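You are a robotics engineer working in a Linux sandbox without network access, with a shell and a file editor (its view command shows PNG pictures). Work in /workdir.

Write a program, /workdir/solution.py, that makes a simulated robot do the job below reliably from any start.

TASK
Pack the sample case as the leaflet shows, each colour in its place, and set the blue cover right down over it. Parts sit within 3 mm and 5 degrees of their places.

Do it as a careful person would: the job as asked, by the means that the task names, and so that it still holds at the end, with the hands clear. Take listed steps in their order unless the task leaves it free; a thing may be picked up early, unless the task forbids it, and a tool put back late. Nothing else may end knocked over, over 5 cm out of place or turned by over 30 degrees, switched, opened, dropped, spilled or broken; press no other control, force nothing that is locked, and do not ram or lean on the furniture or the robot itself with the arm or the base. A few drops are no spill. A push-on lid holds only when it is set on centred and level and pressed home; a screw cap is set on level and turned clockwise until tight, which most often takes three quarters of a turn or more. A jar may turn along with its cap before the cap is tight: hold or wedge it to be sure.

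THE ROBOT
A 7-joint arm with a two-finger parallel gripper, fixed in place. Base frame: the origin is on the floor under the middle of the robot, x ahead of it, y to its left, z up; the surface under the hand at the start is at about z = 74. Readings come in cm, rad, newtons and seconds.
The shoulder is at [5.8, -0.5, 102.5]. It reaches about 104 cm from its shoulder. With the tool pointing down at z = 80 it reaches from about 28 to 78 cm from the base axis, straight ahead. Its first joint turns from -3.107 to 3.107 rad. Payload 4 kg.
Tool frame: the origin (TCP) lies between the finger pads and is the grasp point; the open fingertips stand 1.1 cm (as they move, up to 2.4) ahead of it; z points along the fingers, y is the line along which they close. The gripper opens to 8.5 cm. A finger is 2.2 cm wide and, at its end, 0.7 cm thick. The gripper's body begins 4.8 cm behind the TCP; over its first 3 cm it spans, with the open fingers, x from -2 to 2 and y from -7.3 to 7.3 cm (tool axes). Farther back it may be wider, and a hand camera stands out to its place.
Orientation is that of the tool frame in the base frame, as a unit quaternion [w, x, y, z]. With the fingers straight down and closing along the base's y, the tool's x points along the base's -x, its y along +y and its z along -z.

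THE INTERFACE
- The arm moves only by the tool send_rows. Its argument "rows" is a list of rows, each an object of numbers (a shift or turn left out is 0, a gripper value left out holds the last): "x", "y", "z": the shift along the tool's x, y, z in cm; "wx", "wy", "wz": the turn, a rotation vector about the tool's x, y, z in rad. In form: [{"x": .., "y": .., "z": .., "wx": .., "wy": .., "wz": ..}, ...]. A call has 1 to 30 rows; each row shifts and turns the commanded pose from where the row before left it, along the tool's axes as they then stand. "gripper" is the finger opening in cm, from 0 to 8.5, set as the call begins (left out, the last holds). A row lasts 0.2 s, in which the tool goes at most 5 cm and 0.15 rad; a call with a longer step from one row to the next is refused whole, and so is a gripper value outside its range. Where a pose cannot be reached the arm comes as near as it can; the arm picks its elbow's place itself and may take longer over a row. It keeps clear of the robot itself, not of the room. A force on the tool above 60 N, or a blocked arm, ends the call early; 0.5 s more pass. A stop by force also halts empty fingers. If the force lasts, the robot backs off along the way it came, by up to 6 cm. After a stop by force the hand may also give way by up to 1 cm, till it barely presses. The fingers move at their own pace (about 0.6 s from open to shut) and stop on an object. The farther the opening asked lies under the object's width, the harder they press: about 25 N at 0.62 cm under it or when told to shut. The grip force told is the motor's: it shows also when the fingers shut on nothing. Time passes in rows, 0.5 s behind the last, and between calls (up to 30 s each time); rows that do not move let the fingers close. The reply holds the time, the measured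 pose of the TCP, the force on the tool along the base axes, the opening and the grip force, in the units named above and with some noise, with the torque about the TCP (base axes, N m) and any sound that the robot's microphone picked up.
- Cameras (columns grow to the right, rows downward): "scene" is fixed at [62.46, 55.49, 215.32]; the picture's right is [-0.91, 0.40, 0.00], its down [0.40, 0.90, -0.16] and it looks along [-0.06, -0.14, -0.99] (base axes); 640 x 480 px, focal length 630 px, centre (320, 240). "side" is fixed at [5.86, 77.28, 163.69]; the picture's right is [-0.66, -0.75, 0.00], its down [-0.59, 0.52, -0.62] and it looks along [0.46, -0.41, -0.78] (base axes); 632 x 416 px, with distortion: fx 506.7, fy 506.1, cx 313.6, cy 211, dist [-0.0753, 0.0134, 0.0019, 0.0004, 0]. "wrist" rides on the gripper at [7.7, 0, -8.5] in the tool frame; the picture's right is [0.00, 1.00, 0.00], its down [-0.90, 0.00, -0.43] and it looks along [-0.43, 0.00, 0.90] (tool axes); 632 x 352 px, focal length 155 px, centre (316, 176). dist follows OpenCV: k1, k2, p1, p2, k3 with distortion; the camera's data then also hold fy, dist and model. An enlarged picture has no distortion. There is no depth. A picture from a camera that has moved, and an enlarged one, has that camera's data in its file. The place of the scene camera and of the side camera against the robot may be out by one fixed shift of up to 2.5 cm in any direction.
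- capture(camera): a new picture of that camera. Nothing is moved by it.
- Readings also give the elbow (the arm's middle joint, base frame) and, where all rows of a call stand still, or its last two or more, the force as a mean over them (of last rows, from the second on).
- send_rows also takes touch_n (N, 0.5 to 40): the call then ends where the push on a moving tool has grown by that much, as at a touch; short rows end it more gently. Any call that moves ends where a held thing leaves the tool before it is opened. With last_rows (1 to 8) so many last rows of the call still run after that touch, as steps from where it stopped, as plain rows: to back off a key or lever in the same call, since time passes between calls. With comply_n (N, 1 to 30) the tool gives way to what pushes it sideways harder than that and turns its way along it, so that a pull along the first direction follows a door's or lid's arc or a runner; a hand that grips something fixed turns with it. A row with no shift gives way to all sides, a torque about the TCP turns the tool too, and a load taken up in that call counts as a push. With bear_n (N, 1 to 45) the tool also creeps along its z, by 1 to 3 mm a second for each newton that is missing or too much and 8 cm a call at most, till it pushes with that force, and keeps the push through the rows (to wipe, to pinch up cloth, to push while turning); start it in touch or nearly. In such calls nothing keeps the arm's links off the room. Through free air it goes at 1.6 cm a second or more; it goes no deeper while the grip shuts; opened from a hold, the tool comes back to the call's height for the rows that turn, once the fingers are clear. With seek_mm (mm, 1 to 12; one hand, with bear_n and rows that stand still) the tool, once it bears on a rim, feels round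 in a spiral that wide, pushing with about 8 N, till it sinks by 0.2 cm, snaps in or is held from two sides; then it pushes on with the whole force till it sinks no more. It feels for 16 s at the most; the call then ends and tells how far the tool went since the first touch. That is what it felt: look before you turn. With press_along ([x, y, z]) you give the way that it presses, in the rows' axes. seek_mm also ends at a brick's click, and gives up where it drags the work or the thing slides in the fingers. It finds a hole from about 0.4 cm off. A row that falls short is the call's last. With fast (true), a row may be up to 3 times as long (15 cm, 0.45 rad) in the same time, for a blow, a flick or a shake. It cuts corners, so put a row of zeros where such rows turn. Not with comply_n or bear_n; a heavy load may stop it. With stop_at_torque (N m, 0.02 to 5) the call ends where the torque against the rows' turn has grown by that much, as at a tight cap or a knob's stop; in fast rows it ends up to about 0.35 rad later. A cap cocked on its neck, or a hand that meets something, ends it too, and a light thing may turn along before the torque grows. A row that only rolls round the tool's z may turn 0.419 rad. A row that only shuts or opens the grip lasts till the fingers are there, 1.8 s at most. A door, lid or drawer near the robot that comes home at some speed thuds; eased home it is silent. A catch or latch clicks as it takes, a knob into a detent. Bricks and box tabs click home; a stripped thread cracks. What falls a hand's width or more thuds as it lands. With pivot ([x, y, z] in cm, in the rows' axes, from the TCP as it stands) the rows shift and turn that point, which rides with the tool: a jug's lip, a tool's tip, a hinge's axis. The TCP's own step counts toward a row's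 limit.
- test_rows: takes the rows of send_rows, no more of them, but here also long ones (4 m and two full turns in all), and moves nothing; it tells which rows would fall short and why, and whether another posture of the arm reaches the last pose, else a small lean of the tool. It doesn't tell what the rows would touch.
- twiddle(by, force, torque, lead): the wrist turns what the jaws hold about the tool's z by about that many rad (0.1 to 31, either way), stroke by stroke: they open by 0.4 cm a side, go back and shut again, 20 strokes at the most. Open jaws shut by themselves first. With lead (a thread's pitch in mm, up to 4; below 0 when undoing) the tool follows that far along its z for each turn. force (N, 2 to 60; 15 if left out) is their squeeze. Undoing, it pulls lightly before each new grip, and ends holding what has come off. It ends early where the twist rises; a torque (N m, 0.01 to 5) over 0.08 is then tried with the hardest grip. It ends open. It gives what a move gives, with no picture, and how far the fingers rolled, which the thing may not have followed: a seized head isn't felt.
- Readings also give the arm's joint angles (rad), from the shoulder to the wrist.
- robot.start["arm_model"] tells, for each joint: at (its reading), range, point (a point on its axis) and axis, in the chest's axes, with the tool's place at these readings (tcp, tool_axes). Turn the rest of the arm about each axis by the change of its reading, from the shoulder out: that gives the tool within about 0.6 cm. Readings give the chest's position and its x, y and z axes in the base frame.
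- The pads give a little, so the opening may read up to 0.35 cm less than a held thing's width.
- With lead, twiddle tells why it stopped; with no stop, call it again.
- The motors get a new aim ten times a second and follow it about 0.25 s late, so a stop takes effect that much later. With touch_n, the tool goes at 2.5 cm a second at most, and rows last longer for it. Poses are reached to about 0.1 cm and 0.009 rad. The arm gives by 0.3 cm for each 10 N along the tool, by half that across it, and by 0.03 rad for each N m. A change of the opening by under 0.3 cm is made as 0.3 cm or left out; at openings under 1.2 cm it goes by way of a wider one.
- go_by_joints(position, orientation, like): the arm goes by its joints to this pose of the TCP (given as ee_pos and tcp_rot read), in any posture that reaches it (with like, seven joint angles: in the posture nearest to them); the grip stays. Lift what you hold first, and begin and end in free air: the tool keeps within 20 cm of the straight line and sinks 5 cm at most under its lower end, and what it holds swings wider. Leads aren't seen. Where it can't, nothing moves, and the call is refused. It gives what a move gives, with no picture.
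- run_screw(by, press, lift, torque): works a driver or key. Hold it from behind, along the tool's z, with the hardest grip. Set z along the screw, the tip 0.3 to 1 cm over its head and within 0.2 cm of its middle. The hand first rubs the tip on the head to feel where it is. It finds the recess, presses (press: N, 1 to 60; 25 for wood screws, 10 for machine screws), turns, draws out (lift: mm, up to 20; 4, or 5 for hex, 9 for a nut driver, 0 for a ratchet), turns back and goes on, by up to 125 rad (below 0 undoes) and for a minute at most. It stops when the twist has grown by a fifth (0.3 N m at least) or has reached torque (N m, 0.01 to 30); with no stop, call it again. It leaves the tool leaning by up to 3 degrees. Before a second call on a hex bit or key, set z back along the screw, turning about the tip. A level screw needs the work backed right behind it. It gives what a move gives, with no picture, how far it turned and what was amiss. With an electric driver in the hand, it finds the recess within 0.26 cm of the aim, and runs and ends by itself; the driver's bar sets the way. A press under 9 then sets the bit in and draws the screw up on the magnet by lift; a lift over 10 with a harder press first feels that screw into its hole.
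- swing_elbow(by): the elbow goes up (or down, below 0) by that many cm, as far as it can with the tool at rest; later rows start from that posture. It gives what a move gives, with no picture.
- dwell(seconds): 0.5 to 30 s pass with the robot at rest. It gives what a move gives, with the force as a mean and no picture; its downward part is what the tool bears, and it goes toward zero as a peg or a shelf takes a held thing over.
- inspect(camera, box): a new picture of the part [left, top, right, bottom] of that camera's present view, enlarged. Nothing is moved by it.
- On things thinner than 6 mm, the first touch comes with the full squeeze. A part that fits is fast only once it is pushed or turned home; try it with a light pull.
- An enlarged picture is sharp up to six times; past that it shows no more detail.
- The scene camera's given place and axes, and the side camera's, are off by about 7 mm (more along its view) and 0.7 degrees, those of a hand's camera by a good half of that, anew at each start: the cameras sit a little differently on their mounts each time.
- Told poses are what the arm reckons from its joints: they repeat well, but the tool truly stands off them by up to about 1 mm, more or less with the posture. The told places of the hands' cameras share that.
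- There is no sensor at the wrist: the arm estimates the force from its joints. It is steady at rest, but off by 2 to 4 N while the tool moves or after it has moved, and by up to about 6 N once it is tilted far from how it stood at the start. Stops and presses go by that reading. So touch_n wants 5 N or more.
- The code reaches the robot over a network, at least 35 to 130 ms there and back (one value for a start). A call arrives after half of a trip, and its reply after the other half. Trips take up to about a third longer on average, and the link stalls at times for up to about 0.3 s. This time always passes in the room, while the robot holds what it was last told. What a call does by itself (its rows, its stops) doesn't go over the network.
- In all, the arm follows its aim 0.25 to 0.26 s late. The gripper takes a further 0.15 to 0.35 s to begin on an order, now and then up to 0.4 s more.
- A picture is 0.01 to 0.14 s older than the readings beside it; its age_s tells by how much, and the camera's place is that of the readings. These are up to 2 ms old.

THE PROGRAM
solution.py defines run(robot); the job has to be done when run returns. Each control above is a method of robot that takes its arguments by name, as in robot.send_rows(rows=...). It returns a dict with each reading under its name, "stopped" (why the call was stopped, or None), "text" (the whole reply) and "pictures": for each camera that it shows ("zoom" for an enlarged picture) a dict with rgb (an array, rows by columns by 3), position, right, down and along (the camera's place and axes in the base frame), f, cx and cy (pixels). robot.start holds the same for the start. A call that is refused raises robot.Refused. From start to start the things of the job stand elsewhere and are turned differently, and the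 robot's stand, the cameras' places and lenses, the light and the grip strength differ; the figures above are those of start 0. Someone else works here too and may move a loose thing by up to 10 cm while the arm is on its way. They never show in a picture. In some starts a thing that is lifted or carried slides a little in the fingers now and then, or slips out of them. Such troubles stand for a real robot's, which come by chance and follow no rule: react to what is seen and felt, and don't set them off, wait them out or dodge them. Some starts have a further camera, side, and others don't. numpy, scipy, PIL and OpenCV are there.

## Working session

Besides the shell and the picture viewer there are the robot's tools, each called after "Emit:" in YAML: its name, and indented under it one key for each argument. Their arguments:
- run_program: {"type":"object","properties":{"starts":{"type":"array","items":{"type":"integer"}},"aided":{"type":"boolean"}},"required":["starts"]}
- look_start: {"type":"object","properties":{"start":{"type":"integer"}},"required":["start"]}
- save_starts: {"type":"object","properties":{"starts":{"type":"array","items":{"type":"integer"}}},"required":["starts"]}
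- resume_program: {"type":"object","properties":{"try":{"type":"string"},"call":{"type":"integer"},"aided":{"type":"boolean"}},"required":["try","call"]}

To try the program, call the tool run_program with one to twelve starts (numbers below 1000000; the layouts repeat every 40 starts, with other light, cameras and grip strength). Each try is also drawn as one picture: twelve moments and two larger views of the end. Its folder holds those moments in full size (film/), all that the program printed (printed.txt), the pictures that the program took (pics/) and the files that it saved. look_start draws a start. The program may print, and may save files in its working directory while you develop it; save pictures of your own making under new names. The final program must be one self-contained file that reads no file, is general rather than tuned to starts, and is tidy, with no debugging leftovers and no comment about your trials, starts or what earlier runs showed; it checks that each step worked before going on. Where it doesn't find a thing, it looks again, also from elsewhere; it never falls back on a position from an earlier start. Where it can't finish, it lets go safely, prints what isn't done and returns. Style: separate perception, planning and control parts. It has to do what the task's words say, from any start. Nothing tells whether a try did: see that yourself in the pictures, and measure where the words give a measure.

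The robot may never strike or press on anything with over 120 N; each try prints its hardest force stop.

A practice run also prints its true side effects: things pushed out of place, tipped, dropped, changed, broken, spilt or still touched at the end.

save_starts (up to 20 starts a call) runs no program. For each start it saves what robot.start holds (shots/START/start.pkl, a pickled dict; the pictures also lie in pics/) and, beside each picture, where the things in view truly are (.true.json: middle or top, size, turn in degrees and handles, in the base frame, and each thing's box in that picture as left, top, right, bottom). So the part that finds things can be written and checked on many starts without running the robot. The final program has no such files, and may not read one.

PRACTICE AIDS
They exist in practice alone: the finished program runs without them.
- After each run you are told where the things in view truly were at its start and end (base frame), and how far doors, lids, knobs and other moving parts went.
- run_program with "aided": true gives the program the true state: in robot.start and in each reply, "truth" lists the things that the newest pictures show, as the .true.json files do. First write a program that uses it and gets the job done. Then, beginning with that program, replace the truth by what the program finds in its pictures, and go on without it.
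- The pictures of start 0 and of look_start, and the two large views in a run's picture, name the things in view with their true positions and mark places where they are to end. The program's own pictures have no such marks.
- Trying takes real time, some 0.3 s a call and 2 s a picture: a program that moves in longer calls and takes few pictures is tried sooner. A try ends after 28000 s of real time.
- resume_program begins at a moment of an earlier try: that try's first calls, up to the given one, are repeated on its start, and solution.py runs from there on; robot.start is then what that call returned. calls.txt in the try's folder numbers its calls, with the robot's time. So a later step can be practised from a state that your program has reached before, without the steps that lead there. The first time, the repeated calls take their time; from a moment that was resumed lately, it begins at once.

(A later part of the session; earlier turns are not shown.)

View /workdir/runs/026_start2391/film.png

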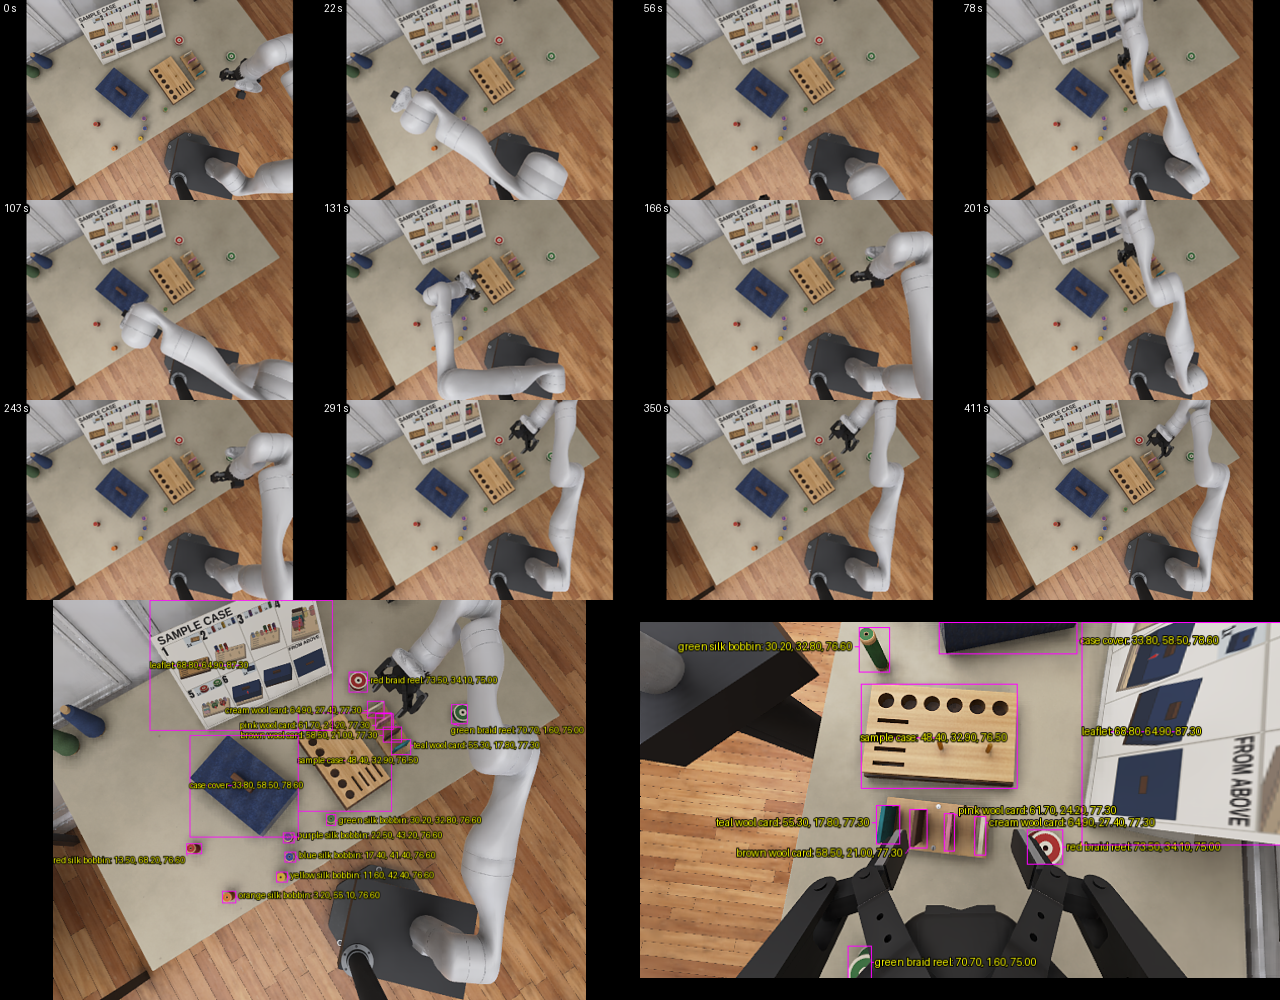

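```bash
cd /workdir && head -60 runs/026_start2391/calls.txt | cut -c1-200; ls runs/026_start2391/pics | head -50; cat src/d_scene.py
```

```text
1 0.1 s test_rows
2 1.0 s send_rows
3 9.2 s go_by_joints
4 10.0 s send_rows
5 10.0 s inspect
6 10.1 s test_rows
7 13.5 s send_rows
8 13.6 s inspect
9 13.6 s test_rows
10 16.0 s send_rows
11 16.0 s inspect
12 16.1 s test_rows
13 19.1 s send_rows
14 19.2 s inspect
15 19.3 s test_rows
16 22.3 s send_rows
17 22.3 s inspect
18 41.6 s test_rows
19 44.5 s send_rows
20 44.6 s inspect
21 45.6 s test_rows
22 50.5 s send_rows
23 50.6 s inspect
24 51.4 s test_rows
25 55.1 s send_rows
26 55.1 s inspect
27 56.2 s test_rows
28 60.3 s send_rows
29 60.4 s inspect
30 61.5 s test_rows
31 65.0 s send_rows
32 65.1 s inspect
33 65.5 s test_rows
34 71.1 s send_rows
35 71.1 s inspect
36 71.6 s test_rows
37 74.1 s send_rows
38 74.4 s test_rows
39 78.1 s send_rows
40 78.2 s inspect
41 78.6 s test_rows
42 84.8 s send_rows
43 84.8 s inspect
44 85.2 s test_rows
45 87.4 s send_rows
46 100.4 s go_by_joints
47 101.9 s send_rows
48 102.0 s inspect
49 102.5 s test_rows
50 107.3 s send_rows
51 107.4 s inspect
52 107.5 s test_rows
53 110.8 s send_rows
54 110.9 s inspect
55 111.0 s test_rows
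56 113.3 s send_rows
57 113.4 s inspect
58 113.5 s test_rows
59 116.5 s send_rows
60 116.5 s inspect
000_scene.json
000_scene.png
000_side.json
000_side.png
000_wrist.json
000_wrist.png
006_zoom.json
006_zoom.png
009_zoom.json
009_zoom.png
013_zoom.json
013_zoom.png
016_zoom.json
016_zoom.png
020_zoom.json
020_zoom.png
024_zoom.json
024_zoom.png
028_zoom.json
028_zoom.png
031_zoom.json
031_zoom.png
035_zoom.json
035_zoom.png
039_zoom.json
039_zoom.png
043_zoom.json
043_zoom.png
052_zoom.json
052_zoom.png
056_zoom.json
056_zoom.png
064_zoom.json
064_zoom.png
068_zoom.json
068_zoom.png
071_zoom.json
071_zoom.png
075_zoom.json
075_zoom.png
078_zoom.json
078_zoom.png
082_zoom.json
082_zoom.png
085_zoom.json
085_zoom.png
089_zoom.json
089_zoom.png
097_zoom.json
097_zoom.png
# =============================================================================
# Perception: what is where
# =============================================================================

ON_ITS_SIDE = turn((np.pi / 2, 0, 0))
# How a thing may rest on a level face: its frame, and the turn after which it looks the same.
RESTS = {
    "case": [(np.eye(4), 2 * np.pi)], "leaflet": [(np.eye(4), 2 * np.pi)],
    "rack": [(np.eye(4), np.pi)], "cover": [(np.eye(4), np.pi)],
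    "bobbin": [(np.eye(4), 0), (pose(SIZES["bobbin"][0] / 2 * UP, ON_ITS_SIDE), np.pi)],
    "reel": [(np.eye(4), 0), (pose(SIZES["reel"][0] / 2 * UP, ON_ITS_SIDE), np.pi)],
    "card": [(np.eye(4), np.pi), (pose(SIZES["card"][1] / 2 * UP, ON_ITS_SIDE), 2 * np.pi)]}
REACH = 124.0                                   # how far from the robot things are searched for
SURE = 0.4                                      # the merit from which a fit is believed
# How far a held thing is likely to be off, sideways and downward: as a rule, and after a touch.
LIFTED, GAUGED = (0.12, 0.4), (0.4, 0.05)
# The spreads of the fits of a held thing that is straight, or has swung round between the pads.
STRAIGHT = (0.04, 0.05, 0.04, 0.01, 0.004, 0.01)
SWUNG = (0.4, 0.05, 0.4, 0.015, 0.15, 0.015)
# For the check of a packed thing: the spread of its fit, and how far from its place it may be.
SEAT_CHECKS = {
    "bobbin": ((0.05, 0.05, 0.15, 0.03, 0.03, 0.001), (0.3, 0.3, 0.35, 0.09, 0.09, 0.2)),
    "card": ((0.08, 0.08, 0.15, 0.04, 0.01, 0.02), (0.3, 0.3, 0.35, 0.13, 0.07, 0.09)),
    "reel": ((0.05, 0.05, 0.15, 0.01, 0.01, 0.001), (0.3, 0.3, 0.35, 0.07, 0.07, 0.2)),
    "cover": ((0.3, 0.3, 0.3, 0.02, 0.02, 0.03), (1.0, 1.0, 0.35, 0.03, 0.02, 0.08))}
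# Ways of being stuck over a seat: the rise of the thing's middle, and its turns about x and y.
JAMS = [(0.7, 0, 0), (1.4, 0, 0), (0.5, 0, -0.2), (0.5, 0, 0.2), (0.8, 0, -0.4), (0.8, 0, 0.4),
        (0.7, -0.25, 0), (0.7, 0.25, 0)]


def equivalents(kind, frame, overturned=False):
    """The frames in which a thing looks just as it does in frame."""
    frames = [frame @ upright((0, 0, 0), yaw) for yaw in
              np.linspace(0, 2 * np.pi, 24 if kind in LABELS else 2, endpoint=False)]
    if overturned and kind in LABELS:
        frames += [f @ pose(SIZES[kind][2] * UP, np.diag([1.0, -1, -1])) for f in frames]
    return frames


def best_order(colours, names):
    """The order of the names that suits the colours best, and its lead over the next best."""
    misses = {name: [-np.log(likeness(colour, name)) for colour in colours] for name in names}
    costs = sorted((sum(misses[name][i] for i, name in enumerate(order)), order)
                   for order in permutations(names))
    return costs[0][1], costs[1][0] - costs[0][0]


def attitudes(kind):
    """Turns that cover, coarsely, every way in which a thing may have come to rest."""
    most, leans, spins = {"card": (1.57, 80, 24), "cover": (0.6, 25, 64)}.get(kind, (1.57, 150, 1))
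    rest, period = RESTS[kind][-1 if kind == "card" else 0]
    for k in range(leans):
        lean = np.arccos(1 - (1 - np.cos(most)) * k / (leans - 1))
        axes = turn(lean * heading(2.4 * k))
        for spin in np.arange(0, max(period, 0.01), 2 * np.pi / spins):
            yield pose(axes=axes @ turn(spin * UP) @ rest[:3, :3])


def crossing(first, second):
    """The point nearest to two lines, each given by two points, and the gap between them."""
    ways = np.array([first[1] - first[0], second[0] - second[1]])
    along = np.linalg.lstsq(ways.T, second[0] - first[0], rcond=None)[0]
    ends = first[0] + along[0] * ways[0], second[0] - along[1] * ways[1]
    return (ends[0] + ends[1]) / 2, np.linalg.norm(ends[0] - ends[1])


def swings(view, shape, frame, pads):
    """Fits of a held shape that may have swung round from frame, about the y axis of pads."""
    frames = [nudged(pads, np.r_[0, 0, 0, 0, angle, 0]) @ inverse(pads) @ frame
              for angle in np.linspace(-0.6, 0.6, 21)]
    ticks = np.arange(-2.0, 2.1, 0.2)
    shifts = lattice(ticks, [0], ticks) @ pads[:3, :3].T
    found = [frame for _, frame in hunt(view, shape, frames, shifts, 0.2, view.screens, 3)]
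    return [fit([view], shape, frame, SWUNG, (), 0.4, pads) for frame in frames[4:17:3] + found]


def candidates(view, shape, rest, period, spots, step):
    """Scored poses of a shape that rests somewhere on a grid of spots."""
    resting = shape.moved(rest)
    shade, _, swatch = resting.swatches[0]
    hub = swatch[:, :3].mean(0)
    size = np.linalg.norm(resting.edges[:, :2] - hub[:2], axis=1).max()
    yaws = np.linspace(0, period, max(1, int(period * size / step / 1.6)), endpoint=False)
    frames = [upright((0, 0, 0), yaw) @ pose((-hub[0], -hub[1], 0)) @ rest for yaw in yaws]
    share = view.sample(view.likeness(shade), view.project(spots + hub[2] * UP))
    share = cv2.GaussianBlur(share, (0, 0), min(0.3 * size, 2.0) / step)
    count, labels = cv2.connectedComponents((share > 0.25).astype(np.uint8))
    patches = sorted(range(1, count), key=lambda label: -share[labels == label].max())
    return [entry for label in patches[:8]
            for entry in hunt(view, shape, frames, spots[labels == label], step, count=2)]


class Scene:
    """What is known of the things on the table."""

    def __init__(self):
        self.table = NOMINAL_TABLE
        self.area = None                        # half planes round the part of the table in use
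        self.leaflet, self.case = Thing("leaflet"), Thing("case")
        self.cover, self.rack = Thing("cover"), Thing("rack")
        self.parts = [Thing(kind, colour) for kind in PALETTE for colour in PALETTE[kind]]
        self.cards = [part for part in self.parts if part.kind == "card"]
        self.things = [self.leaflet, self.case, self.cover, self.rack, *self.parts]

    def solids(self, *left_out):
        left_out += tuple(part for part in self.parts if part.lost)
        return [solid for thing in self.things if thing not in left_out
                for solid in thing.solids()]

    def still_to_pack(self):
        """The things that are not in their places yet, in the leaflet's order."""
        kinds = list(PALETTE)
        parts = sorted(self.parts, key=lambda part: (kinds.index(part.kind), part.seat or 0))
        return [thing for thing in (*parts, self.cover) if not thing.packed]

    def cover_off_table(self):
        middle = self.cover.middle
        return place(self.cover.frame, middle)[2] > self.table + middle[2] + 0.4

    def leaning_cards(self):
        return [card for card in self.cards if card.packed and lean_of(card.frame) > 0.058]

    def riders(self, thing):
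        return [other for other in self.things if other.packed and thing is self.case]

    def covered_by(self, thing):
        return [part for part in self.parts if part.packed and thing is self.cover]

    def put(self, thing, frame):
        for rider in self.riders(thing):
            rider.frame = frame @ inverse(thing.frame) @ rider.frame
        thing.frame, thing.lost = frame, False

    def rack_seats(self):
        return [upright((x, 0, RACK_FLOOR), np.pi / 2) for x in RACK_SLOTS]

    def free_rack_seat(self):
        cards = [card.frame[:3, 3] for card in self.cards]
        return max(self.rack_seats(), key=lambda seat: np.linalg.norm(
            cards - (self.rack.frame @ seat)[:3, 3], axis=1).min())

    def _looks(self, thing):
        """The thing's shape with what it carries, and the solids of all else."""
        shape, riders = thing.shape, self.riders(thing)
        for rider in riders:
            shape += rider.shape.moved(inverse(thing.frame) @ rider.frame)
        if thing is self.rack and all(card.frame is None for card in self.cards):
            for seat in self.rack_seats():
                shape += shape_of("card").moved(seat)
        return shape, self.solids(thing, *riders)

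    def _named(self, view, thing, frame):
        """Whether the thing's colour suits what is seen at frame better than its fellows'."""
        if not thing.colour:
            return True
        placed, hiding = thing.shape.moved(frame), [*self.solids(thing), *view.screens]
        points = view.shown(placed.swatches[0][2], placed, hiding)
        points = points[view.frames(points)]
        if not len(points):
            return False
        colour = view.colour_at(points)
        return max(PALETTE[thing.kind], key=lambda name: likeness(colour, name)) == thing.colour

    def _fit_resting(self, views, thing, frame, reach, slack):
        shape, others = self._looks(thing)
        middle = place(frame, shape.solids[0].frame[:3, 3])
        return fit(views, shape, frame, (1, 1, slack, 0.02 * slack, 0.02 * slack, 0.2), others,
                   reach, pose(middle))

    def _sightings(self, views, thing, near, radius):
        """What looks like the thing resting on the table, best first: score, frame and view."""
        shape, _ = self._looks(thing)
        ticks = np.arange(-radius, radius, thing.grain)
        middle = (0, 0) if near is None else near[:2]
        spots = np.dstack([*np.meshgrid(middle[0] + ticks, middle[1] + ticks),
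                           np.full((len(ticks),) * 2, self.table)])
        found = []
        for view in views:
            shown = view.frames(spots[::8, ::8], -40) & (
                np.linalg.norm(spots[::8, ::8] - view.eye, axis=2) < 90)
            if shown.any():
                rows, columns = (slice(max(0, 8 * k.min() - 8), 8 * k.max() + 8)
                                 for k in np.nonzero(shown))
                found += [(score, frame, view) for rest, period in RESTS[thing.kind]
                          for score, frame in candidates(view, shape, rest, period,
                                                         spots[rows, columns], thing.grain)]
        return sorted(found, key=lambda entry: -entry[0])

    def can_rest(self, thing, frame, slack=0.0):
        """Whether the thing, at frame, would lie on something, and not inside anything."""
        skin = place(frame, skin_of(thing.shape.solids, 1.5))
        height = skin[:, 2].min() - self.table
        if thing not in self.parts:
            return height > -1.0 - 3 * slack
        gap = clearance(skin, self.solids(thing, self.leaflet))
        return (height > -1.0 and -0.75 < gap and min(height, gap) < 0.8
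                and clearance(skin, self.leaflet.solids()) > -0.2)

    def search(self, views, thing, near=None, radius=REACH, slack=0.05, sure=SURE):
        """Find a thing that rests on the table. slack is the doubt about the camera's height."""
        best = None
        for _, frame, view in self._sightings(views, thing, near, radius)[:6]:
            result = self._fit_resting([view], thing, frame, 1.5 * thing.grain, slack)
            if (result.merit > (best.merit if best else sure) and result.in_view > 0.5
                    and self._named(view, thing, result.frame)
                    and self.can_rest(thing, result.frame, slack)):
                best = result
        if best:
            self.put(thing, best.frame)
        return best

    def suspects(self, view, thing, near=None, radius=REACH):
        """Points, likeliest first, in line with which the view may show a thing that has fallen."""
        lookalikes = [solid for other in self.things if other is not thing
                      and (other.shade == thing.shade or other is self.leaflet)
                      for solid in other.solids()]
        points = []
        for score, frame, _ in self._sightings([view], thing, near, radius):
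            point = place(frame, thing.middle)
            if (score > 0.1 and view.frames(point)
                    and view.unhidden(point[None], lookalikes, -0.3)[0]
                    and all(np.linalg.norm(point - other) > 2.5 for other in points)):
                points.append(point)
        return points

    def search_fallen(self, views, thing, near):
        """Find a thing that lies near a point in any way at all, from views of several sides."""
        lines = [[(view.eye, point) for point in self.suspects(view, thing, near, 16.0)[:3]]
                 for view in views]
        meetings = [(gap + i + j, point) for first, second in permutations(lines, 2)
                    for (i, a), (j, b) in product(enumerate(first), enumerate(second))
                    for point, gap in [crossing(a, b)] if gap < 10 * thing.grain
                    and self.table - 1.5 < point[2] < self.table + 16]
        points = []
        for _, point in sorted(meetings, key=lambda meeting: meeting[0]):
            if all(np.linalg.norm(point - other) > 2.0 for other in points):
                points.append(point)
        points, best = [*points[:3], near], None
        while points and not (best and best.support > 0.78):
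            result = self._fit_fallen(views, thing, points.pop(0))
            if result and (best is None or result.merit > best.merit + 0.02):
                best = result
                points.insert(0, place(best.frame, thing.middle))
        if best is None or best.support < 0.65:
            return None
        self.put(thing, self._bedded(views, thing, best).frame)
        return best

    def _levels_under(self, thing, frame):
        """The heights of the level faces that the thing, at frame, may be standing on."""
        spot = np.r_[place(frame, thing.middle)[:2], self.table + 0.5]
        for holder, levels in ((self.cover, [SIZES["cover"][2]]), (self.case, [PLINTH[2], DECK]),
                               (self.rack, [RACK_FLOOR, RACK[2]])):
            if holder is not thing and clearance(spot, holder.solids()) < 0:
                return self.table + np.array(levels)
        return np.array([self.table])

    def _bedded(self, views, thing, result):
        """The fit with the thing flat on the face that it nearly rests on, if that suits too."""
        frame, up = max(((frame, frame[:3, :3] @ rest[2, :3]) for rest, _ in RESTS[thing.kind]
                         for frame in equivalents(thing.kind, result.frame, True)),
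                        key=lambda option: option[1][2])
        axes = turn(np.cross(up, UP)) @ frame[:3, :3]
        frame = pose(place(frame, thing.middle), axes) @ pose(-thing.middle)
        lowest = place(frame, skin_of(thing.shape.solids, 0.5))[:, 2].min()
        lifts = self._levels_under(thing, frame) - lowest
        lift, too_low = min(lifts, key=abs), lifts.min() > 0.25
        if up[2] < 0.985 or abs(lift) > 0.85:
            return result
        flat = self._fit_resting(views, thing, raised(frame, lift), 0.3, 0.03)
        return flat if flat.found > (0.6 if too_low else 0.88) * result.found else result

    def _fit_fallen(self, views, thing, point):
        shape, others, grain = thing.shape, self.solids(thing), 1.2 * thing.grain
        if clearance(point, self.case.solids() + self.rack.solids()) < 4.5:     # wood all round it
            shape = replace(shape, swatches=[s for s in shape.swatches if s[:2] != ("wood", -1)])
        ticks = grain * np.arange(-7, 8)
        shifts = point + lattice(ticks, ticks, [0]) @ views[0].frame[:3, :3].T
        frames = [attitude @ pose(-thing.middle) for attitude in attitudes(thing.kind)]
        rated = []
        for _, frame in hunt(views[0], shape, frames, shifts, grain, (), 150, 0.1):
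            placed, middle = shape.moved(frame), place(frame, thing.middle)
            depths = np.outer(1.3 * ticks, unit(middle - views[0].eye))
            scores = sum(np.sqrt(colour_match(view, placed, depths))
                         * edge_match(view, placed, depths, 0.7 * grain) for view in views)
            rated.append((scores.max(), pose(depths[scores.argmax()]) @ frame))
        frames = [frame for _, frame in sorted(rated, key=lambda entry: -entry[0])[:12]]
        if thing.frame is not None and np.linalg.norm(place(thing.frame, thing.middle) - point) < 3:
            frames.append(thing.frame)
        results = []
        for frame in frames:
            for reach in (2.0 * grain, 0.8 * grain):
                result = fit(views, shape, frame, (1, 1, 1, 0.2, 0.2, 0.2), others, reach,
                             pose(place(frame, thing.middle)))
                frame = result.frame
            if (result.merit > SURE and result.support > 0.5 and self.can_rest(thing, frame)
                    and self._named(views[0], thing, frame)):
                results.append(result)
        return max(results, key=lambda result: result.merit, default=None)

    def search_all(self, views, things, slack):
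        """Search for the things, and tell which of them are still missing."""
        for thing in things:
            if thing.frame is None and thing.kind == "card" and self.rack.frame is not None:
                self.search_rack(views)
            elif thing.frame is None:
                self.search(views, thing, slack=slack, sure=0.5)
        return [thing for thing in things if thing.frame is None]

    def search_rack(self, views):
        """Tell which card stands in which slot of the rack."""
        seats = [self.rack.frame @ seat for seat in self.rack_seats()]
        colours = []
        for seat in seats:
            points = place(seat, lattice((-1.5, -0.5, 0.5, 1.5), [0], (4.6, 5.0, 5.4)))
            shown = [view for view in views if view.frames(points).all()]
            if not shown:
                return
            colours.append(max(shown, key=lambda v: unit(v.eye - points[0])[2]).colour_at(points))
        order, _ = best_order(colours, PALETTE["card"])
        for card in self.cards:
            self.put(card, seats[order.index(card.colour)])

    def share_in_view(self, view, thing):
        shape, others = self._looks(thing)
        points, _, _, seen = view.outline(shape.moved(thing.frame), [*others, *view.screens])
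        return (seen & view.frames(points)).sum() / max(len(points), 1)

    def confirm(self, view, thing, reach=0.6):
        """Look for a thing where it is thought to be, and bring that up to date if it is there."""
        if thing.kind == "card" and lean_of(thing.frame) < 0.3:
            result = fit([view], thing.shape, thing.frame, (0.12, 0.15, 0.03, 0.06, 0.01, 0.04),
                         self.solids(thing), reach)
        else:
            result = self._fit_resting([view], thing, thing.frame, reach, 0.03)
        if result.support < 0.5 or result.in_view < 0.08 or result.merit < 0.8 * SURE:
            return None
        self.put(thing, result.frame)
        return result

    def refine(self, view, thing):
        """Sharpen the place of a thing that was just seen, from a close view of a bit of it.

        Tells whether the view agrees that it is still there.
        """
        shape, others = self._looks(thing)
        result = fit([view], shape, thing.frame, (0.15, 0.15, 0.01, 0.0003, 0.0003, 0.004),
                     others, 0.3)
        if result.support >= 0.5:
            self.put(thing, result.frame)
        return result.support >= 0.5 or result.in_view < 0.05

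    def is_home(self, thing, frame):
        """Whether the thing, at frame, sits in its place in the case."""
        seat = self.case.frame @ thing.seat_in_case()
        error = min((step_between(seat, same) for same in equivalents(thing.kind, frame, True)),
                    key=lambda step: np.linalg.norm(step[3:]))
        error[2] = max(error[2], 0.0)
        return (np.abs(error) < SEAT_CHECKS[thing.kind][1]).all()

    def seated(self, views, thing):
        """Whether a thing is seen in its place in the case. If so, its frame is updated."""
        seat = self.case.frame @ thing.seat_in_case()
        others = self.solids(thing, *self.covered_by(thing))
        leans = (0, -0.08, 0.08) if thing.kind == "card" else [0]
        result = max((fit(views, thing.shape, nudged(seat, np.r_[0, 0, 0, lean, 0, 0]),
                          SEAT_CHECKS[thing.kind][0], others, 0.5) for lean in leans),
                     key=lambda result: result.support)
        if result.support < 0.5 or result.colour < 0.3 or not self.is_home(thing, result.frame):
            return False
        for jam in JAMS:
            middle = nudged(seat @ pose(thing.middle), np.r_[0, 0, jam, 0])
            rival = fit(views, thing.shape, middle @ pose(-thing.middle),
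                        (0.3, 0.15, 0.3, 0.05, 0.1, 0.02), others, 0.5, middle)
            if (rival.evidence > result.evidence + 0.2 * result.edges
                    and not self.is_home(thing, rival.frame)):
                return False
        thing.frame = result.frame
        return True

    def in_hand(self, view, thing, grasp, leeway):
        """Where a held thing is: it may have slid between the pads, or at worst swung round."""
        expected, level = view.hand @ inverse(grasp.hand), hand_axes(hand_angles(view.hand)[0], 0)
        moved, steady = (fit([view], thing.shape, frame, STRAIGHT, (), 0.2,
                             pose(place(frame, grasp.contact), level))
                         for frame in (slid(view, thing.shape, expected, level, leeway), expected))
        straight = steady if steady.support > moved.support + 0.05 else moved
        edgeways = thing.kind == "card" and grasp.width > 1  # the hold that swings most easily
        if straight.support >= (0.8 if edgeways else 0.55):
            return straight
        pads = pose(place(expected, grasp.contact), view.hand[:3, :3])

        def rating(result):
            """Its edges speak for a fit; a long way from the pads, above all upward, against it."""
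            slide = place(result.frame, grasp.contact) - pads[:3, 3]
            return (result.evidence / max(result.edges, straight.edges, 1)
                    - 0.2 * (np.linalg.norm(slide) + max(slide[2], 0.0)))

        swung = max(swings(view, thing.shape, expected, pads), key=rating)
        bar = straight.evidence / max(straight.edges, 1) + 0.25
        return swung if rating(swung) > bar else straight

    def read_leaflet(self, views):
        """Give each part the place that the leaflet draws it in. Tells whether that was clear."""
        result = fit(views, self.leaflet.shape, self.leaflet.frame,
                     (1, 1, 0.3, 0.02, 0.01, 0.05), (), 0.8)
        if result.support < 0.7:
            return False
        self.leaflet.frame = result.frame
        sheet, grid = result.frame @ SHEET_ON_EASEL, lattice(*[np.linspace(-1, 1, 7)] * 2, [0])
        for kind, (spots, half) in SHEET_PARTS.items():
            colours = []
            for spot in spots:
                points = place(sheet, grid * (*half, 0) + (*spot, 0))
                shown = [view for view in views
                         if (view.frames(points) & view.unhidden(points, view.screens)).all()]
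                if not shown:
                    return False
                colours.append(max(shown, key=lambda view: view.focal).colour_at(points))
            order, lead = best_order(colours, PALETTE[kind])
            if lead < 1.0:
                return False
            for part in self.parts:
                if part.kind == kind:
                    part.seat = order.index(part.colour)
        return True


def calibrate(views, scene):
    """The hand camera's true seat, the table's height and the case's pose, from several views."""
    shape, others = scene.case.shape, scene.solids(scene.case)
    sightings = []
    for view in views:
        result = fit([view], shape, scene.case.frame, (2, 2, 2, 0.05, 0.05, 0.1), others, 1.0)
        result = fit([view], shape, result.frame, (2, 2, 2, 0.05, 0.05, 0.1), others, 0.2)
        if result.support > 0.6 and result.in_view > 0.5:
            doubt = result.doubt + np.diag([0.04] * 3 + [0.0015] * 3) ** 2
            sightings.append((view.told, inverse(view.frame) @ result.frame,
                              np.linalg.inv(np.linalg.cholesky(doubt))))
    if len(sightings) < 3:
        return None

    def misfit(values):
        case = upright(values[6:9], values[9])
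        errors = [weight @ step_between(case, nudged(told, values[:6]) @ seen)
                  for told, seen, weight in sightings]
        return np.r_[np.ravel(errors), values[:6] / ([0.6] * 3 + [0.01] * 3),
                     (values[8] - NOMINAL_TABLE) / 0.15]

    guess = np.r_[np.zeros(6), scene.case.frame[:3, 3], yaw_of(scene.case.frame)]
    solution = least_squares(misfit, guess, loss="soft_l1", f_scale=2.0)
    return solution.x[:6], upright(solution.x[6:9], solution.x[9])
```

```bash
cd /workdir && cat src/h_job.py
```

```text
class Pilot:
    """Takes the hand, and the thing it holds, about the table and clear of everything."""

    def __init__(self, hand, scene):
        self.hand, self.arm, self.scene = hand, hand.arm, scene
        self.held, self.grasp = None, None
        self.sag = 0.0          # by how much the held thing may hang lower than it seems to

    def held_frame(self):
        return self.hand.frame @ inverse(self.grasp.hand)

    def _skin(self):
        skin = hand_skin(self.hand.opening)
        if self.held:
            load = place(inverse(self.grasp.hand), skin_of(self.held.shape.solids, 2.0))
            skin = np.vstack([skin, load])
        return skin

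    def floor(self):
        """The height above which the hand and its load pass over everything but the leaflet."""
        tops = [self.scene.table + (7.0 if self.held is self.scene.cover else 9.2)]
        tops += [corners_of([solid])[:, 2].max()
                 for solid in self.scene.solids(self.scene.leaflet, self.held)]
        return max(tops) + 1.5

    def _headroom(self, frame, skin):
        """The cover is given a wide berth: it may have been shifted since it was last seen."""
        scene = self.scene
        berth = [replace(solid, half=solid.half + (10, 10, 0)) for solid in scene.cover.solids()]
        return headroom(place(frame, skin), scene.solids(scene.leaflet, self.held) + berth,
                        scene.table) - self.sag

    def over(self, frame):
        """The frame, raised to the height for moving about. A part is carried low."""
        if self.held in self.scene.parts:
            return raised(frame, max(0.0, -self._headroom(frame, self._skin())))
        return aloft(frame, self._skin(), self.floor())

    def rise(self, top=None):
        top = self.over(self.hand.aim) if top is None else top
        if top[2, 3] > self.hand.aim[2, 3] + 0.1:
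            self.hand.follow(eased(self.hand.aim, top))

    def _ways(self, target):
        """Lists of frames that lead from above the hand to above target, best first."""
        skin, floor = self._skin(), self.floor()
        start, end = (aloft(frame, skin, floor) for frame in (self.hand.aim, target))
        for route in islice(routes(self.arm, start, end, skin, self.scene.solids(self.held),
                                   floor), 5):
            frames = [start, *route]
            if self.held in self.scene.parts:
                heights = np.array([frame[2, 3] - self._headroom(frame, skin) for frame in frames])
                heights[[0, -1]] = np.maximum(heights[[0, -1]], [self.hand.aim[2, 3], target[2, 3]])
                low = skimming(frames, heights)
                shells = np.array([place(frame, skin) for frame in low])
                if self.arm.follows(low) and clearance(shells, self.scene.leaflet.solids()) > 1.0:
                    yield low
            yield frames

    def _sweep(self, target):
        for top, *frames in self._ways(target):
            if self.hand.can_follow([top, *frames]):
                self.rise(top)
                self.hand.follow(frames + line(frames[-1], target, 2.0))
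                return True
        return False

    def _swing(self, target):
        """Go well up and then by the joints, which may change the arm's posture."""
        hand, arm, lookout = self.hand, self.arm, self.scene.table + LOOKOUT

        def stops_over(frame):
            return [arm.drawn_in(raised(frame, lift * max(0.0, lookout - frame[2, 3])), 62)
                    for lift in (1.0, 0.7, 0.4)]

        self.rise(aloft(hand.aim, self._skin(), self.floor()))
        for stop in stops_over(hand.aim):
            if hand.can_follow(line(hand.aim, stop, 2.0)):
                hand.go(stop)
                break
        for stop in sorted(stops_over(target), key=lambda stop: arm.ease(stop) < 0):
            if hand.swing_to(stop):
                hand.go(aloft(target, self._skin(), self.floor()))
                if hand.aim[2, 3] > target[2, 3] + 0.3:
                    hand.go(target)
                return True
        return False

    def travel(self, target):
        """Go up, and over everything, to the place above target."""
        target = self.over(target)
        if np.abs(target - self.hand.aim).max() < 0.01:
            return
        in_posture = self.held or self.hand.elbow_up()
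        ways = (self._sweep, self._swing) if in_posture else (self._swing, self._sweep)
        if not any(way(target) for way in ways):
            raise Trouble("the arm finds no way")

    def look_at(self, points, distance, facing=UP, spin=np.pi):
        """Bring the hand camera in front of the points and take a picture of them."""
        obstacles, floor = self.scene.solids(self.held), self.floor() + 1.0
        for far in (distance, 1.3 * distance, 1.7 * distance):
            for frame in viewpoints(self.arm, points, far, obstacles, floor, facing, spin):
                self.travel(frame)
                return self.hand.picture(points)
        raise Trouble("there is no place to look from")


# =============================================================================
# Control: the job, step by step
# =============================================================================


class Scout:
    """Goes and looks: keeps the scene up to date."""
    # The places to look from: radius, azimuth from the middle of the work area, and tilt (degrees).
    SURVEY = [(40, 17, 0), (40, -38, 0), (62, -38, -22), (62, -9, -22), (62, 20, -22)]
    WIDER = [(62, -9, -45), (62, 48, -22), (42, 62, 0), (50, 5, 0), (50, -22, 0), (62, 20, -45),
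             (62, -38, -45), (62, -66, -22), (42, -80, 0)]

    def __init__(self, pilot, overhead):
        self.pilot, self.hand, self.arm, self.scene = pilot, pilot.hand, pilot.arm, pilot.scene
        eye, along = np.array(overhead["position"]), np.array(overhead["along"])
        self.azimuth = self.arm.polar(eye + along * (NOMINAL_TABLE - eye[2]) / along[2])[1]
        self.sides = cycle((0.9, 1.8, 1.3))     # close looks come from other sides each time

    def _view_from(self, radius, offset, tilt):
        azimuth = self.azimuth + np.radians(offset)
        self.pilot.travel(pose(self.arm.point(radius, azimuth, self.scene.table + LOOKOUT),
                               hand_axes(azimuth + np.pi, np.radians(tilt))))
        return self.hand.picture(box=self.hand.window)

    def survey(self):
        """Find all things, and on the way find out how the hand camera really sits."""
        scene, wider = self.scene, list(self.WIDER)
        views = [self._view_from(*stop) for stop in self.SURVEY]

        def find(things, slack):
            missing = scene.search_all(views, things, slack)
            while missing and wider:
                views.append(self._view_from(*wider.pop(0)))
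                missing = scene.search_all(views[-1:], missing, slack)

        find([scene.leaflet, scene.case, scene.cover, scene.rack], 0.7)
        if scene.case.frame is None or scene.leaflet.frame is None:
            raise Trouble("the case or the leaflet was not found")
        self._calibrate(views)
        for view in views:
            view.correct(self.hand.mount_error)
        for thing in (scene.leaflet, scene.cover, scene.rack):
            if thing.frame is not None:
                scene.search(views, thing, corners_of(thing.solids()).mean(0), 14.0)
        find([scene.cover, scene.rack, *scene.parts], 0.05)
        scene.area = ConvexHull(corners_of(scene.solids())[:, :2]).equations

    def _calibrate(self, survey_views):
        case, views = self.scene.case, []
        for side, spin in ((1.2, 4.4), (-1.2, 1.9), (np.pi, np.pi), (0.0, 1.0), (2.4, 5.2)):
            azimuth = self.arm.polar(case.frame[:3, 3])[1] + np.pi + side
            facing = unit(UP + 0.55 * heading(azimuth))
            views.append(self.pilot.look_at(corners_of(case.solids()), 27.0, facing, spin))
            before = case.frame
            if not self.scene.search(views[-1:], case, case.frame[:3, 3], 3.0, 0.7):
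                self.find_again(case, 0.7)
            if np.linalg.norm(case.frame[:2, 3] - before[:2, 3]) > 2.0:
                views, survey_views = views[-1:], []
        found = calibrate(views + survey_views, self.scene)
        if found is None:
            raise Trouble("the hand camera could not be calibrated")
        self.hand.mount_error, case.frame = found
        self.scene.table = case.frame[2, 3]

    def read_leaflet(self):
        for distance, rise, spin in ((36, 0.4, np.pi), (30, 0.0, 2.4), (42, 0.9, 3.9)):
            sheet = self.scene.leaflet.frame @ SHEET_ON_EASEL
            views = [self.pilot.look_at(place(sheet, rectangle((40, 21), (0, -2, 0))), distance,
                                        unit(sheet[:3, 2] + rise * UP), spin)]
            for size, middle in (((26, 6), (4, 5.5, 0)), ((12, 8), (-13, -8, 0))):
                views.append(self.hand.picture(place(sheet, rectangle(size, middle))))
            if self.scene.read_leaflet(views):
                return
            self.scene.search(views[:1], self.scene.leaflet, sheet[:3, 3], 25.0)
        raise Trouble("the leaflet could not be read")

    def _wide_views(self, thing):
        """Views round the place where the thing was last known, then of the whole table."""
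        if thing.frame is not None:
            last = np.r_[corners_of(thing.solids()).mean(0)[:2], self.scene.table]
            for distance, spin in ((30, np.pi), (42, 1.7), (42, 4.6)):
                yield self.pilot.look_at(last + 0.45 * distance * spokes(8), distance, UP, spin)
        for stop in self.SURVEY + self.WIDER:
            yield self._view_from(*stop)

    def _look_closely(self, thing, point):
        size = 18.0 if thing is self.scene.cover else 7.5
        azimuth, side = self.arm.polar(point)[1] + np.pi, next(self.sides)
        views = [self.pilot.look_at(point + size * spokes(8), 15 + size,
                                    unit(UP + slant * heading(azimuth + way)), np.pi + 0.9 * way)
                 for way, slant in ((0, 0), (side, 0.6), (-side, 0.6))]
        return self.scene.search_fallen(views, thing, point)

    def find_again(self, thing, slack=0.05):
        """Search till the thing is found. One that can be carried may lie anywhere and anyhow."""
        scene, checked = self.scene, []
        thing.lost = True
        for view in self._wide_views(thing):
            if thing.kind not in SIZES:
                if scene.search([view], thing, slack=slack):
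                    return
                continue
            points = [point + UP for point in scene.suspects(view, thing)
                      if self.arm.polar(point)[0] < 92][:2]
            if thing.frame is not None:
                x, y, z = place(thing.frame, thing.middle)
                points.insert(0, np.array([x, y, min(z, scene.table + 4.5)]))
            for point in points:
                if all(np.linalg.norm(point - other) > 4.0 for other in checked):
                    checked.append(point)
                    if self._look_closely(thing, point):
                        return
        raise Trouble(f"the {thing} was not found")

    def check_bulky(self):
        """See that the cover and the case, which can get in the hand's way, are where they were."""
        scene = self.scene
        for thing in (scene.cover, scene.case):
            if not (scene.cover.lost or scene.cover_off_table()):
                corners = corners_of(thing.solids())
                view = self.pilot.look_at(np.vstack([corners + 7 * way for way in spokes(4)]), 34.0)
                thing.lost = not (scene.confirm(view, thing)
                                  or scene.search([view], thing, corners.mean(0), 14.0, sure=0.65))

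    def check_round(self, thing, middle):
        """From above the thing, see that it and its loose neighbours are where they were."""
        scene = self.scene
        view = self.hand.picture(middle + (16 if thing is scene.cover else 9) * spokes(8))
        moved = [other for other in (scene.case, scene.cover, *scene.parts)
                 if other is not thing and not other.lost and not other.packed
                 and clearance(middle, other.solids()) < 10
                 and scene.share_in_view(view, other) > 0.6 and not scene.confirm(view, other)]
        if not scene.confirm(view, thing):
            moved.append(thing)
        for other in moved:
            other.lost = not scene.search([view], other, other.frame[:3, 3], 14.0, sure=0.65)
        if moved:
            raise Trouble(f"the {moved[0]} has moved")

    def check_packed(self, things):
        """Look at the case from both ends, and more closely at what is not seen in its place."""
        scene, case, views = self.scene, self.scene.case, []
        for side in (-1, 1):
            facing = unit(UP + 0.5 * side * case.frame[:3, 0] - 0.3 * case.frame[:3, 1])
            views.append(self.pilot.look_at(corners_of(case.solids() + things[-1].solids()),
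                                            30.0, facing))
        if scene.cover not in things and not any([scene.confirm(view, case) for view in views]):
            case.lost = True
            raise Trouble("the case has moved")
        for thing in things:
            if not scene.seated(views, thing):
                thing.packed, thing.lost = False, True
                found = self._look_closely(thing, place(thing.frame, thing.middle))
                thing.packed = bool(found) and scene.is_home(thing, thing.frame)


class Handler:
    """Picks things up and sets them down."""

    def __init__(self, pilot, planner, scout):
        self.pilot, self.planner, self.scout = pilot, planner, scout
        self.hand, self.scene = pilot.hand, pilot.scene
        self.leeway = LIFTED

    def _holds(self):
        width = self.pilot.grasp.width
        return abs(self.hand.opening - width + 0.1) < min(0.45, width / 2)

    def _see_hold(self, *also):
        """Picture the held thing and the points. Tells the view, and whether the hold is sound."""
        pilot, thing = self.pilot, self.pilot.held
        thing.frame = pilot.held_frame()
        view = self.hand.picture(np.vstack([corners_of(thing.solids()), *also]))
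        result, self.leeway = self.scene.in_hand(view, thing, pilot.grasp, self.leeway), LIFTED
        sound = self._holds() and result.support > 0.35
        if sound:
            pilot.sag += max(0.0, result.frame[2, 3] - thing.frame[2, 3])
            thing.frame = result.frame
            pilot.grasp = replace(pilot.grasp, hand=inverse(result.frame) @ view.hand)
        return view, sound

    def _check_hold(self, *also):
        view, sound = self._see_hold(*also)
        if not sound:
            raise Trouble(f"the {self.pilot.held} is not held as it should be")
        return view

    def take(self, thing, grasp, frame):
        """Pick a thing up. Of its equivalent frames, frame is the one that the grasp is for."""
        hand, pilot = self.hand, self.pilot
        thing.frame = frame
        pilot.rise()
        hand.grip(grasp.approach)
        pilot.travel(frame @ grasp.hand)
        self.scout.check_round(thing, place(frame, grasp.contact))
        target = thing.frame @ grasp.hand
        above = aloft(target, finger_skin(grasp.approach),
                      corners_of(thing.solids())[:, 2].max() + 0.8)
        hand.go(raised(target, hand.aim[2, 3] - target[2, 3]))
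        if hand.feel(above, 12, 0.5) or hand.feel(target, 10, 0.3):
            if hand.frame[2, 3] > target[2, 3] + 0.25:
                self.planner.failed.append(target)
                raise Trouble(f"the fingers met something on their way to the {thing}")
            hand.go(raised(hand.frame, 0.3))
        hand.grip(0.0)
        hold = centred(inverse(hand.frame) @ thing.frame, grasp)
        pilot.held, pilot.grasp, pilot.sag = thing, replace(grasp, hand=inverse(hold)), 0.0
        if not self._holds():
            self.planner.failed.append(target)
            self.let_go()
            raise Trouble(f"the fingers missed the {thing}")

    def let_go(self):
        pilot = self.pilot
        pilot.held.frame, pilot.held = pilot.held_frame(), None
        self.hand.grip(min(max(pilot.grasp.release, self.hand.opening + 0.4), 8.5))
        pilot.rise()

    def stance(self, frames):
        """Of the frames for the held thing, the one that suits the hand best."""
        pilot = self.pilot
        _, frame = self.planner.best_stance(pilot.held, pilot.grasp, frames, TIGHT - 0.2)
        if frame is None:
            raise Trouble(f"the {pilot.held} cannot be set down as it is held")
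        return frame

    def _approach(self, holder, seat):
        """Bring the held thing over its seat in the freshly seen holder. Tells how it will sit."""
        pilot, scene, thing = self.pilot, self.scene, self.pilot.held
        for _ in range(4):
            goal = self.stance(equivalents(thing.kind, holder.frame @ seat))
            stop, before = pilot.over(goal @ pilot.grasp.hand), holder.frame
            pilot.travel(self.planner.vantage(thing, pilot.grasp, holder, stop))
            view = self._check_hold(corners_of(holder.solids()))
            if not (scene.confirm(view, holder)
                    or scene.search([view], holder, holder.frame[:3, 3], 14.0)):
                holder.lost = True
                if thing is scene.cover:
                    raise Trouble("the case is not to be seen past the cover")
                self.scout.find_again(holder)
            seat = inverse(before) @ goal
            target = pilot.over(holder.frame @ seat @ pilot.grasp.hand)
            if np.abs(target - stop).max() < 0.4:
                pilot.travel(target)
                return seat
        raise Trouble(f"the {thing} could not be brought over its place")

    def _lower_into(self, holder, seat, depth, search_mm):
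        """Lower the held thing by depth into its seat. Tells whether it went in."""
        hand, pilot, scene = self.hand, self.pilot, self.scene

        def target(height):
            return raised(holder.frame @ seat, height) @ pilot.grasp.hand

        def gap():
            return pilot.held_frame()[2, 3] - (holder.frame @ seat)[2, 3]

        if not hand.feel(target(depth + 0.6), 12, 0.5):
            view = self._check_hold(place(holder.frame @ seat, 5.0 * spokes(8) + depth * UP))
            if pilot.held is not scene.cover and not scene.refine(view, holder):
                return False
            hand.go(target(depth + 0.35))
            hand.feel(target(-1.5), 8, 0.11)
            if gap() > SEATED:
                hand.seek(8, search_mm)
        if 0.35 < gap() - depth < 2.0:      # it stands on the rim, so it hangs lower than was seen
            frame = raised(pilot.held_frame(), depth - gap())
            pilot.grasp = replace(pilot.grasp, hand=inverse(frame) @ hand.frame)
            self.leeway = GAUGED
        return gap() < min(SUNK, depth - 0.4)

    def _draw_clear(self):
        """Draw the case by its cover off the rack, if they touch: the rim could rest on that."""
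        hand, scene, rack = self.hand, self.scene, self.scene.rack.solids()
        skin = place(self.pilot.held_frame(), skin_of(scene.cover.shape.solids, 0.5))
        if clearance(skin, rack) < 0.5:
            shift = pose(max(0.8 * spokes(12), key=lambda way: clearance(skin + way, rack)))
            hand.go(shift @ raised(hand.aim, 0.15), 0.2)
            hand.feel(raised(hand.aim, -1.5), 8, 0.11)
            scene.put(scene.case, shift @ scene.case.frame)

    def insert(self, holder, seat, depth):
        """Set the held thing into its seat, which is given in the holder's frame, and let go."""
        thing = self.pilot.held
        for search_mm in (2, 3, 4):
            seat = self._approach(holder, seat)
            if self._lower_into(holder, seat, depth, search_mm):
                if thing is self.scene.cover:
                    self._draw_clear()
                self.let_go()
                thing.frame = holder.frame @ seat
                return
            self.pilot.sag += 1.0
        raise Trouble(f"the {thing} would not go into its place")

    def set_down(self, goal):
        """Stand the held thing on the table."""
        self.pilot.travel(goal @ self.pilot.grasp.hand)
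        self._see_hold()
        self.put_down(goal @ self.pilot.grasp.hand)

    def put_down(self, target):
        """Lower the hand toward target till the held thing stands on something, and let go."""
        hand = self.hand
        spare = place(target, hand_skin(hand.opening))[:, 2].min() - self.scene.table - 0.3
        if not hand.feel(raised(target, 1.0), 10, 0.4):
            hand.feel(raised(target, -max(0.3, spare)), 7, 0.1)
        self.let_go()

    def free_hand(self, into_rack=True):
        """Get rid of what is held: a card goes back into the rack, anything else onto the table."""
        pilot, thing = self.pilot, self.pilot.held
        self.hand.wait(1.0)
        if self.hand.opening < min(0.45, pilot.grasp.width / 2):
            thing.lost = True
            self.let_go()
        elif into_rack and thing.kind == "card" and not self.scene.rack.lost:
            self.insert(self.scene.rack, self.scene.free_rack_seat(), RACK[2] - RACK_FLOOR)
        else:
            self.set_down(self.planner.parking(thing, pilot.grasp, pilot.held_frame()))
            thing.lost = True

    def straighten(self, card):
        """Put the fingertips on a card that leans in its slot, and draw it upright."""
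        hand, target = self.hand, self.planner.fingertips_on(card)
        self.pilot.rise()
        hand.grip(0.0)
        self.pilot.travel(target)
        if hand.feel(raised(target, 0.5), 10, 0.5) or not hand.feel(raised(target, -0.6), 6, 0.1):
            raise Trouble(f"the top of the {card} was not where it was seen")
        pressed = raised(hand.aim, -0.1)
        drawn = pose(-1.2 * SIZES["card"][2] * card.frame[:3, 2] * (1, 1, 0)) @ pressed
        hand.follow([pressed, *line(pressed, drawn, 0.1)])
        self.pilot.rise()


class Job:
    """Does what is due, step by step, till the case is packed and covered."""
    PATIENCE = 24       # steps in a row that may pass without one more thing being packed
    SETBACKS = 6        # steps in a row that may fail
    NUDGES = 8          # how often cards may be righted

    def __init__(self, robot):
        self.scene, self.hand = Scene(), Hand(robot, Arm(robot.start))
        self.planner, self.pilot = Planner(self.hand.arm, self.scene), Pilot(self.hand, self.scene)
        self.scout = Scout(self.pilot, robot.start["pictures"]["scene"])
        self.handler = Handler(self.pilot, self.planner, self.scout)
        self.failures = (Trouble, robot.Refused, np.linalg.LinAlgError)
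        self.setbacks, self.in_doubt, self.nudges = 0, False, 0

    def _move(self, thing, direct=True):
        """Bring a thing to its place in the case, or to a spot from where it can be taken there."""
        scene, handler = self.scene, self.handler
        move = self.planner.next_move(thing, direct)
        if move is None:
            thing.lost = True
            raise Trouble(f"the {thing} cannot be grasped where it seems to be")
        grasp, frame, stopover = move
        handler.take(thing, grasp, frame)
        if stopover is not None:
            handler.set_down(handler.stance(equivalents(thing.kind, stopover, True)))
            return
        depth = PEG[2] if thing.kind == "reel" else BLOCK[2]
        handler.insert(scene.case, thing.seat_in_case(), depth)
        thing.packed = True
        if thing is not scene.cover:
            view = self.hand.picture(corners_of(scene.case.solids() + thing.solids()))
            if scene.confirm(view, scene.case) and scene.seated([view], thing):
                return
        self.scout.check_packed([thing])

    def _step(self):
        scene, scout, cover = self.scene, self.scout, self.scene.cover
        lost = [thing for thing in (scene.case, cover, *scene.parts) if thing.lost]
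        if scene.area is None:
            scout.survey()
        elif any(part.seat is None for part in scene.parts):
            scout.read_leaflet()
        elif self.pilot.held:
            self.handler.free_hand(into_rack=self.setbacks < 2)
        elif lost:
            scout.find_again(lost[0])
        elif self.in_doubt:
            self.in_doubt = False
            scout.check_bulky()
        elif scene.cover_off_table():
            self._move(cover, direct=False)
        elif not all(part.packed for part in scene.parts):
            self._move(scene.still_to_pack()[0])
        elif self._ready_for_cover():
            self._move(cover)

    def _ready_for_cover(self):
        """Check all parts once more, and right the cards that lean."""
        self.scout.check_packed(self.scene.parts)
        leaning = self.scene.leaning_cards()[:max(0, self.NUDGES - self.nudges)]
        for card in leaning:
            self.nudges += 1
            self.handler.straighten(card)
        return not leaning and all(part.packed for part in self.scene.parts)

    def _attempt(self, step):
        try:
            step()
            self.setbacks = 0
        except self.failures as failure:
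            print(f"Setback: {failure}.")
            self.setbacks, self.in_doubt = self.setbacks + 1, True

    def work(self):
        fewest, idle = len(self.scene.still_to_pack()), 0
        while fewest and idle < self.PATIENCE and self.setbacks < self.SETBACKS:
            self._attempt(self._step)
            left = len(self.scene.still_to_pack())
            fewest, idle = min(fewest, left), 0 if left < fewest else idle + 1

    def withdraw(self):
        """Set down whatever is still held, and take the open hand up and away."""
        pilot, hand = self.pilot, self.hand
        if pilot.held:
            self._attempt(self.handler.free_hand)
        if pilot.held:
            lowest = place(pilot.held_frame(), corners_of(pilot.held.shape.solids))[:, 2].min()
            on_table = raised(hand.aim, self.scene.table - lowest)
            self._attempt(lambda: self.handler.put_down(on_table))
        if not pilot.held:
            self._attempt(pilot.rise)
            self._attempt(lambda: hand.grip(8.5))


def run(robot):
    job = Job(robot)
    try:
        job.work()
    finally:
        job.withdraw()
        left = job.scene.still_to_pack()
        print(f"Not in place: {', '.join(map(str, left))}." if left
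              else "The case is packed and covered.")
```

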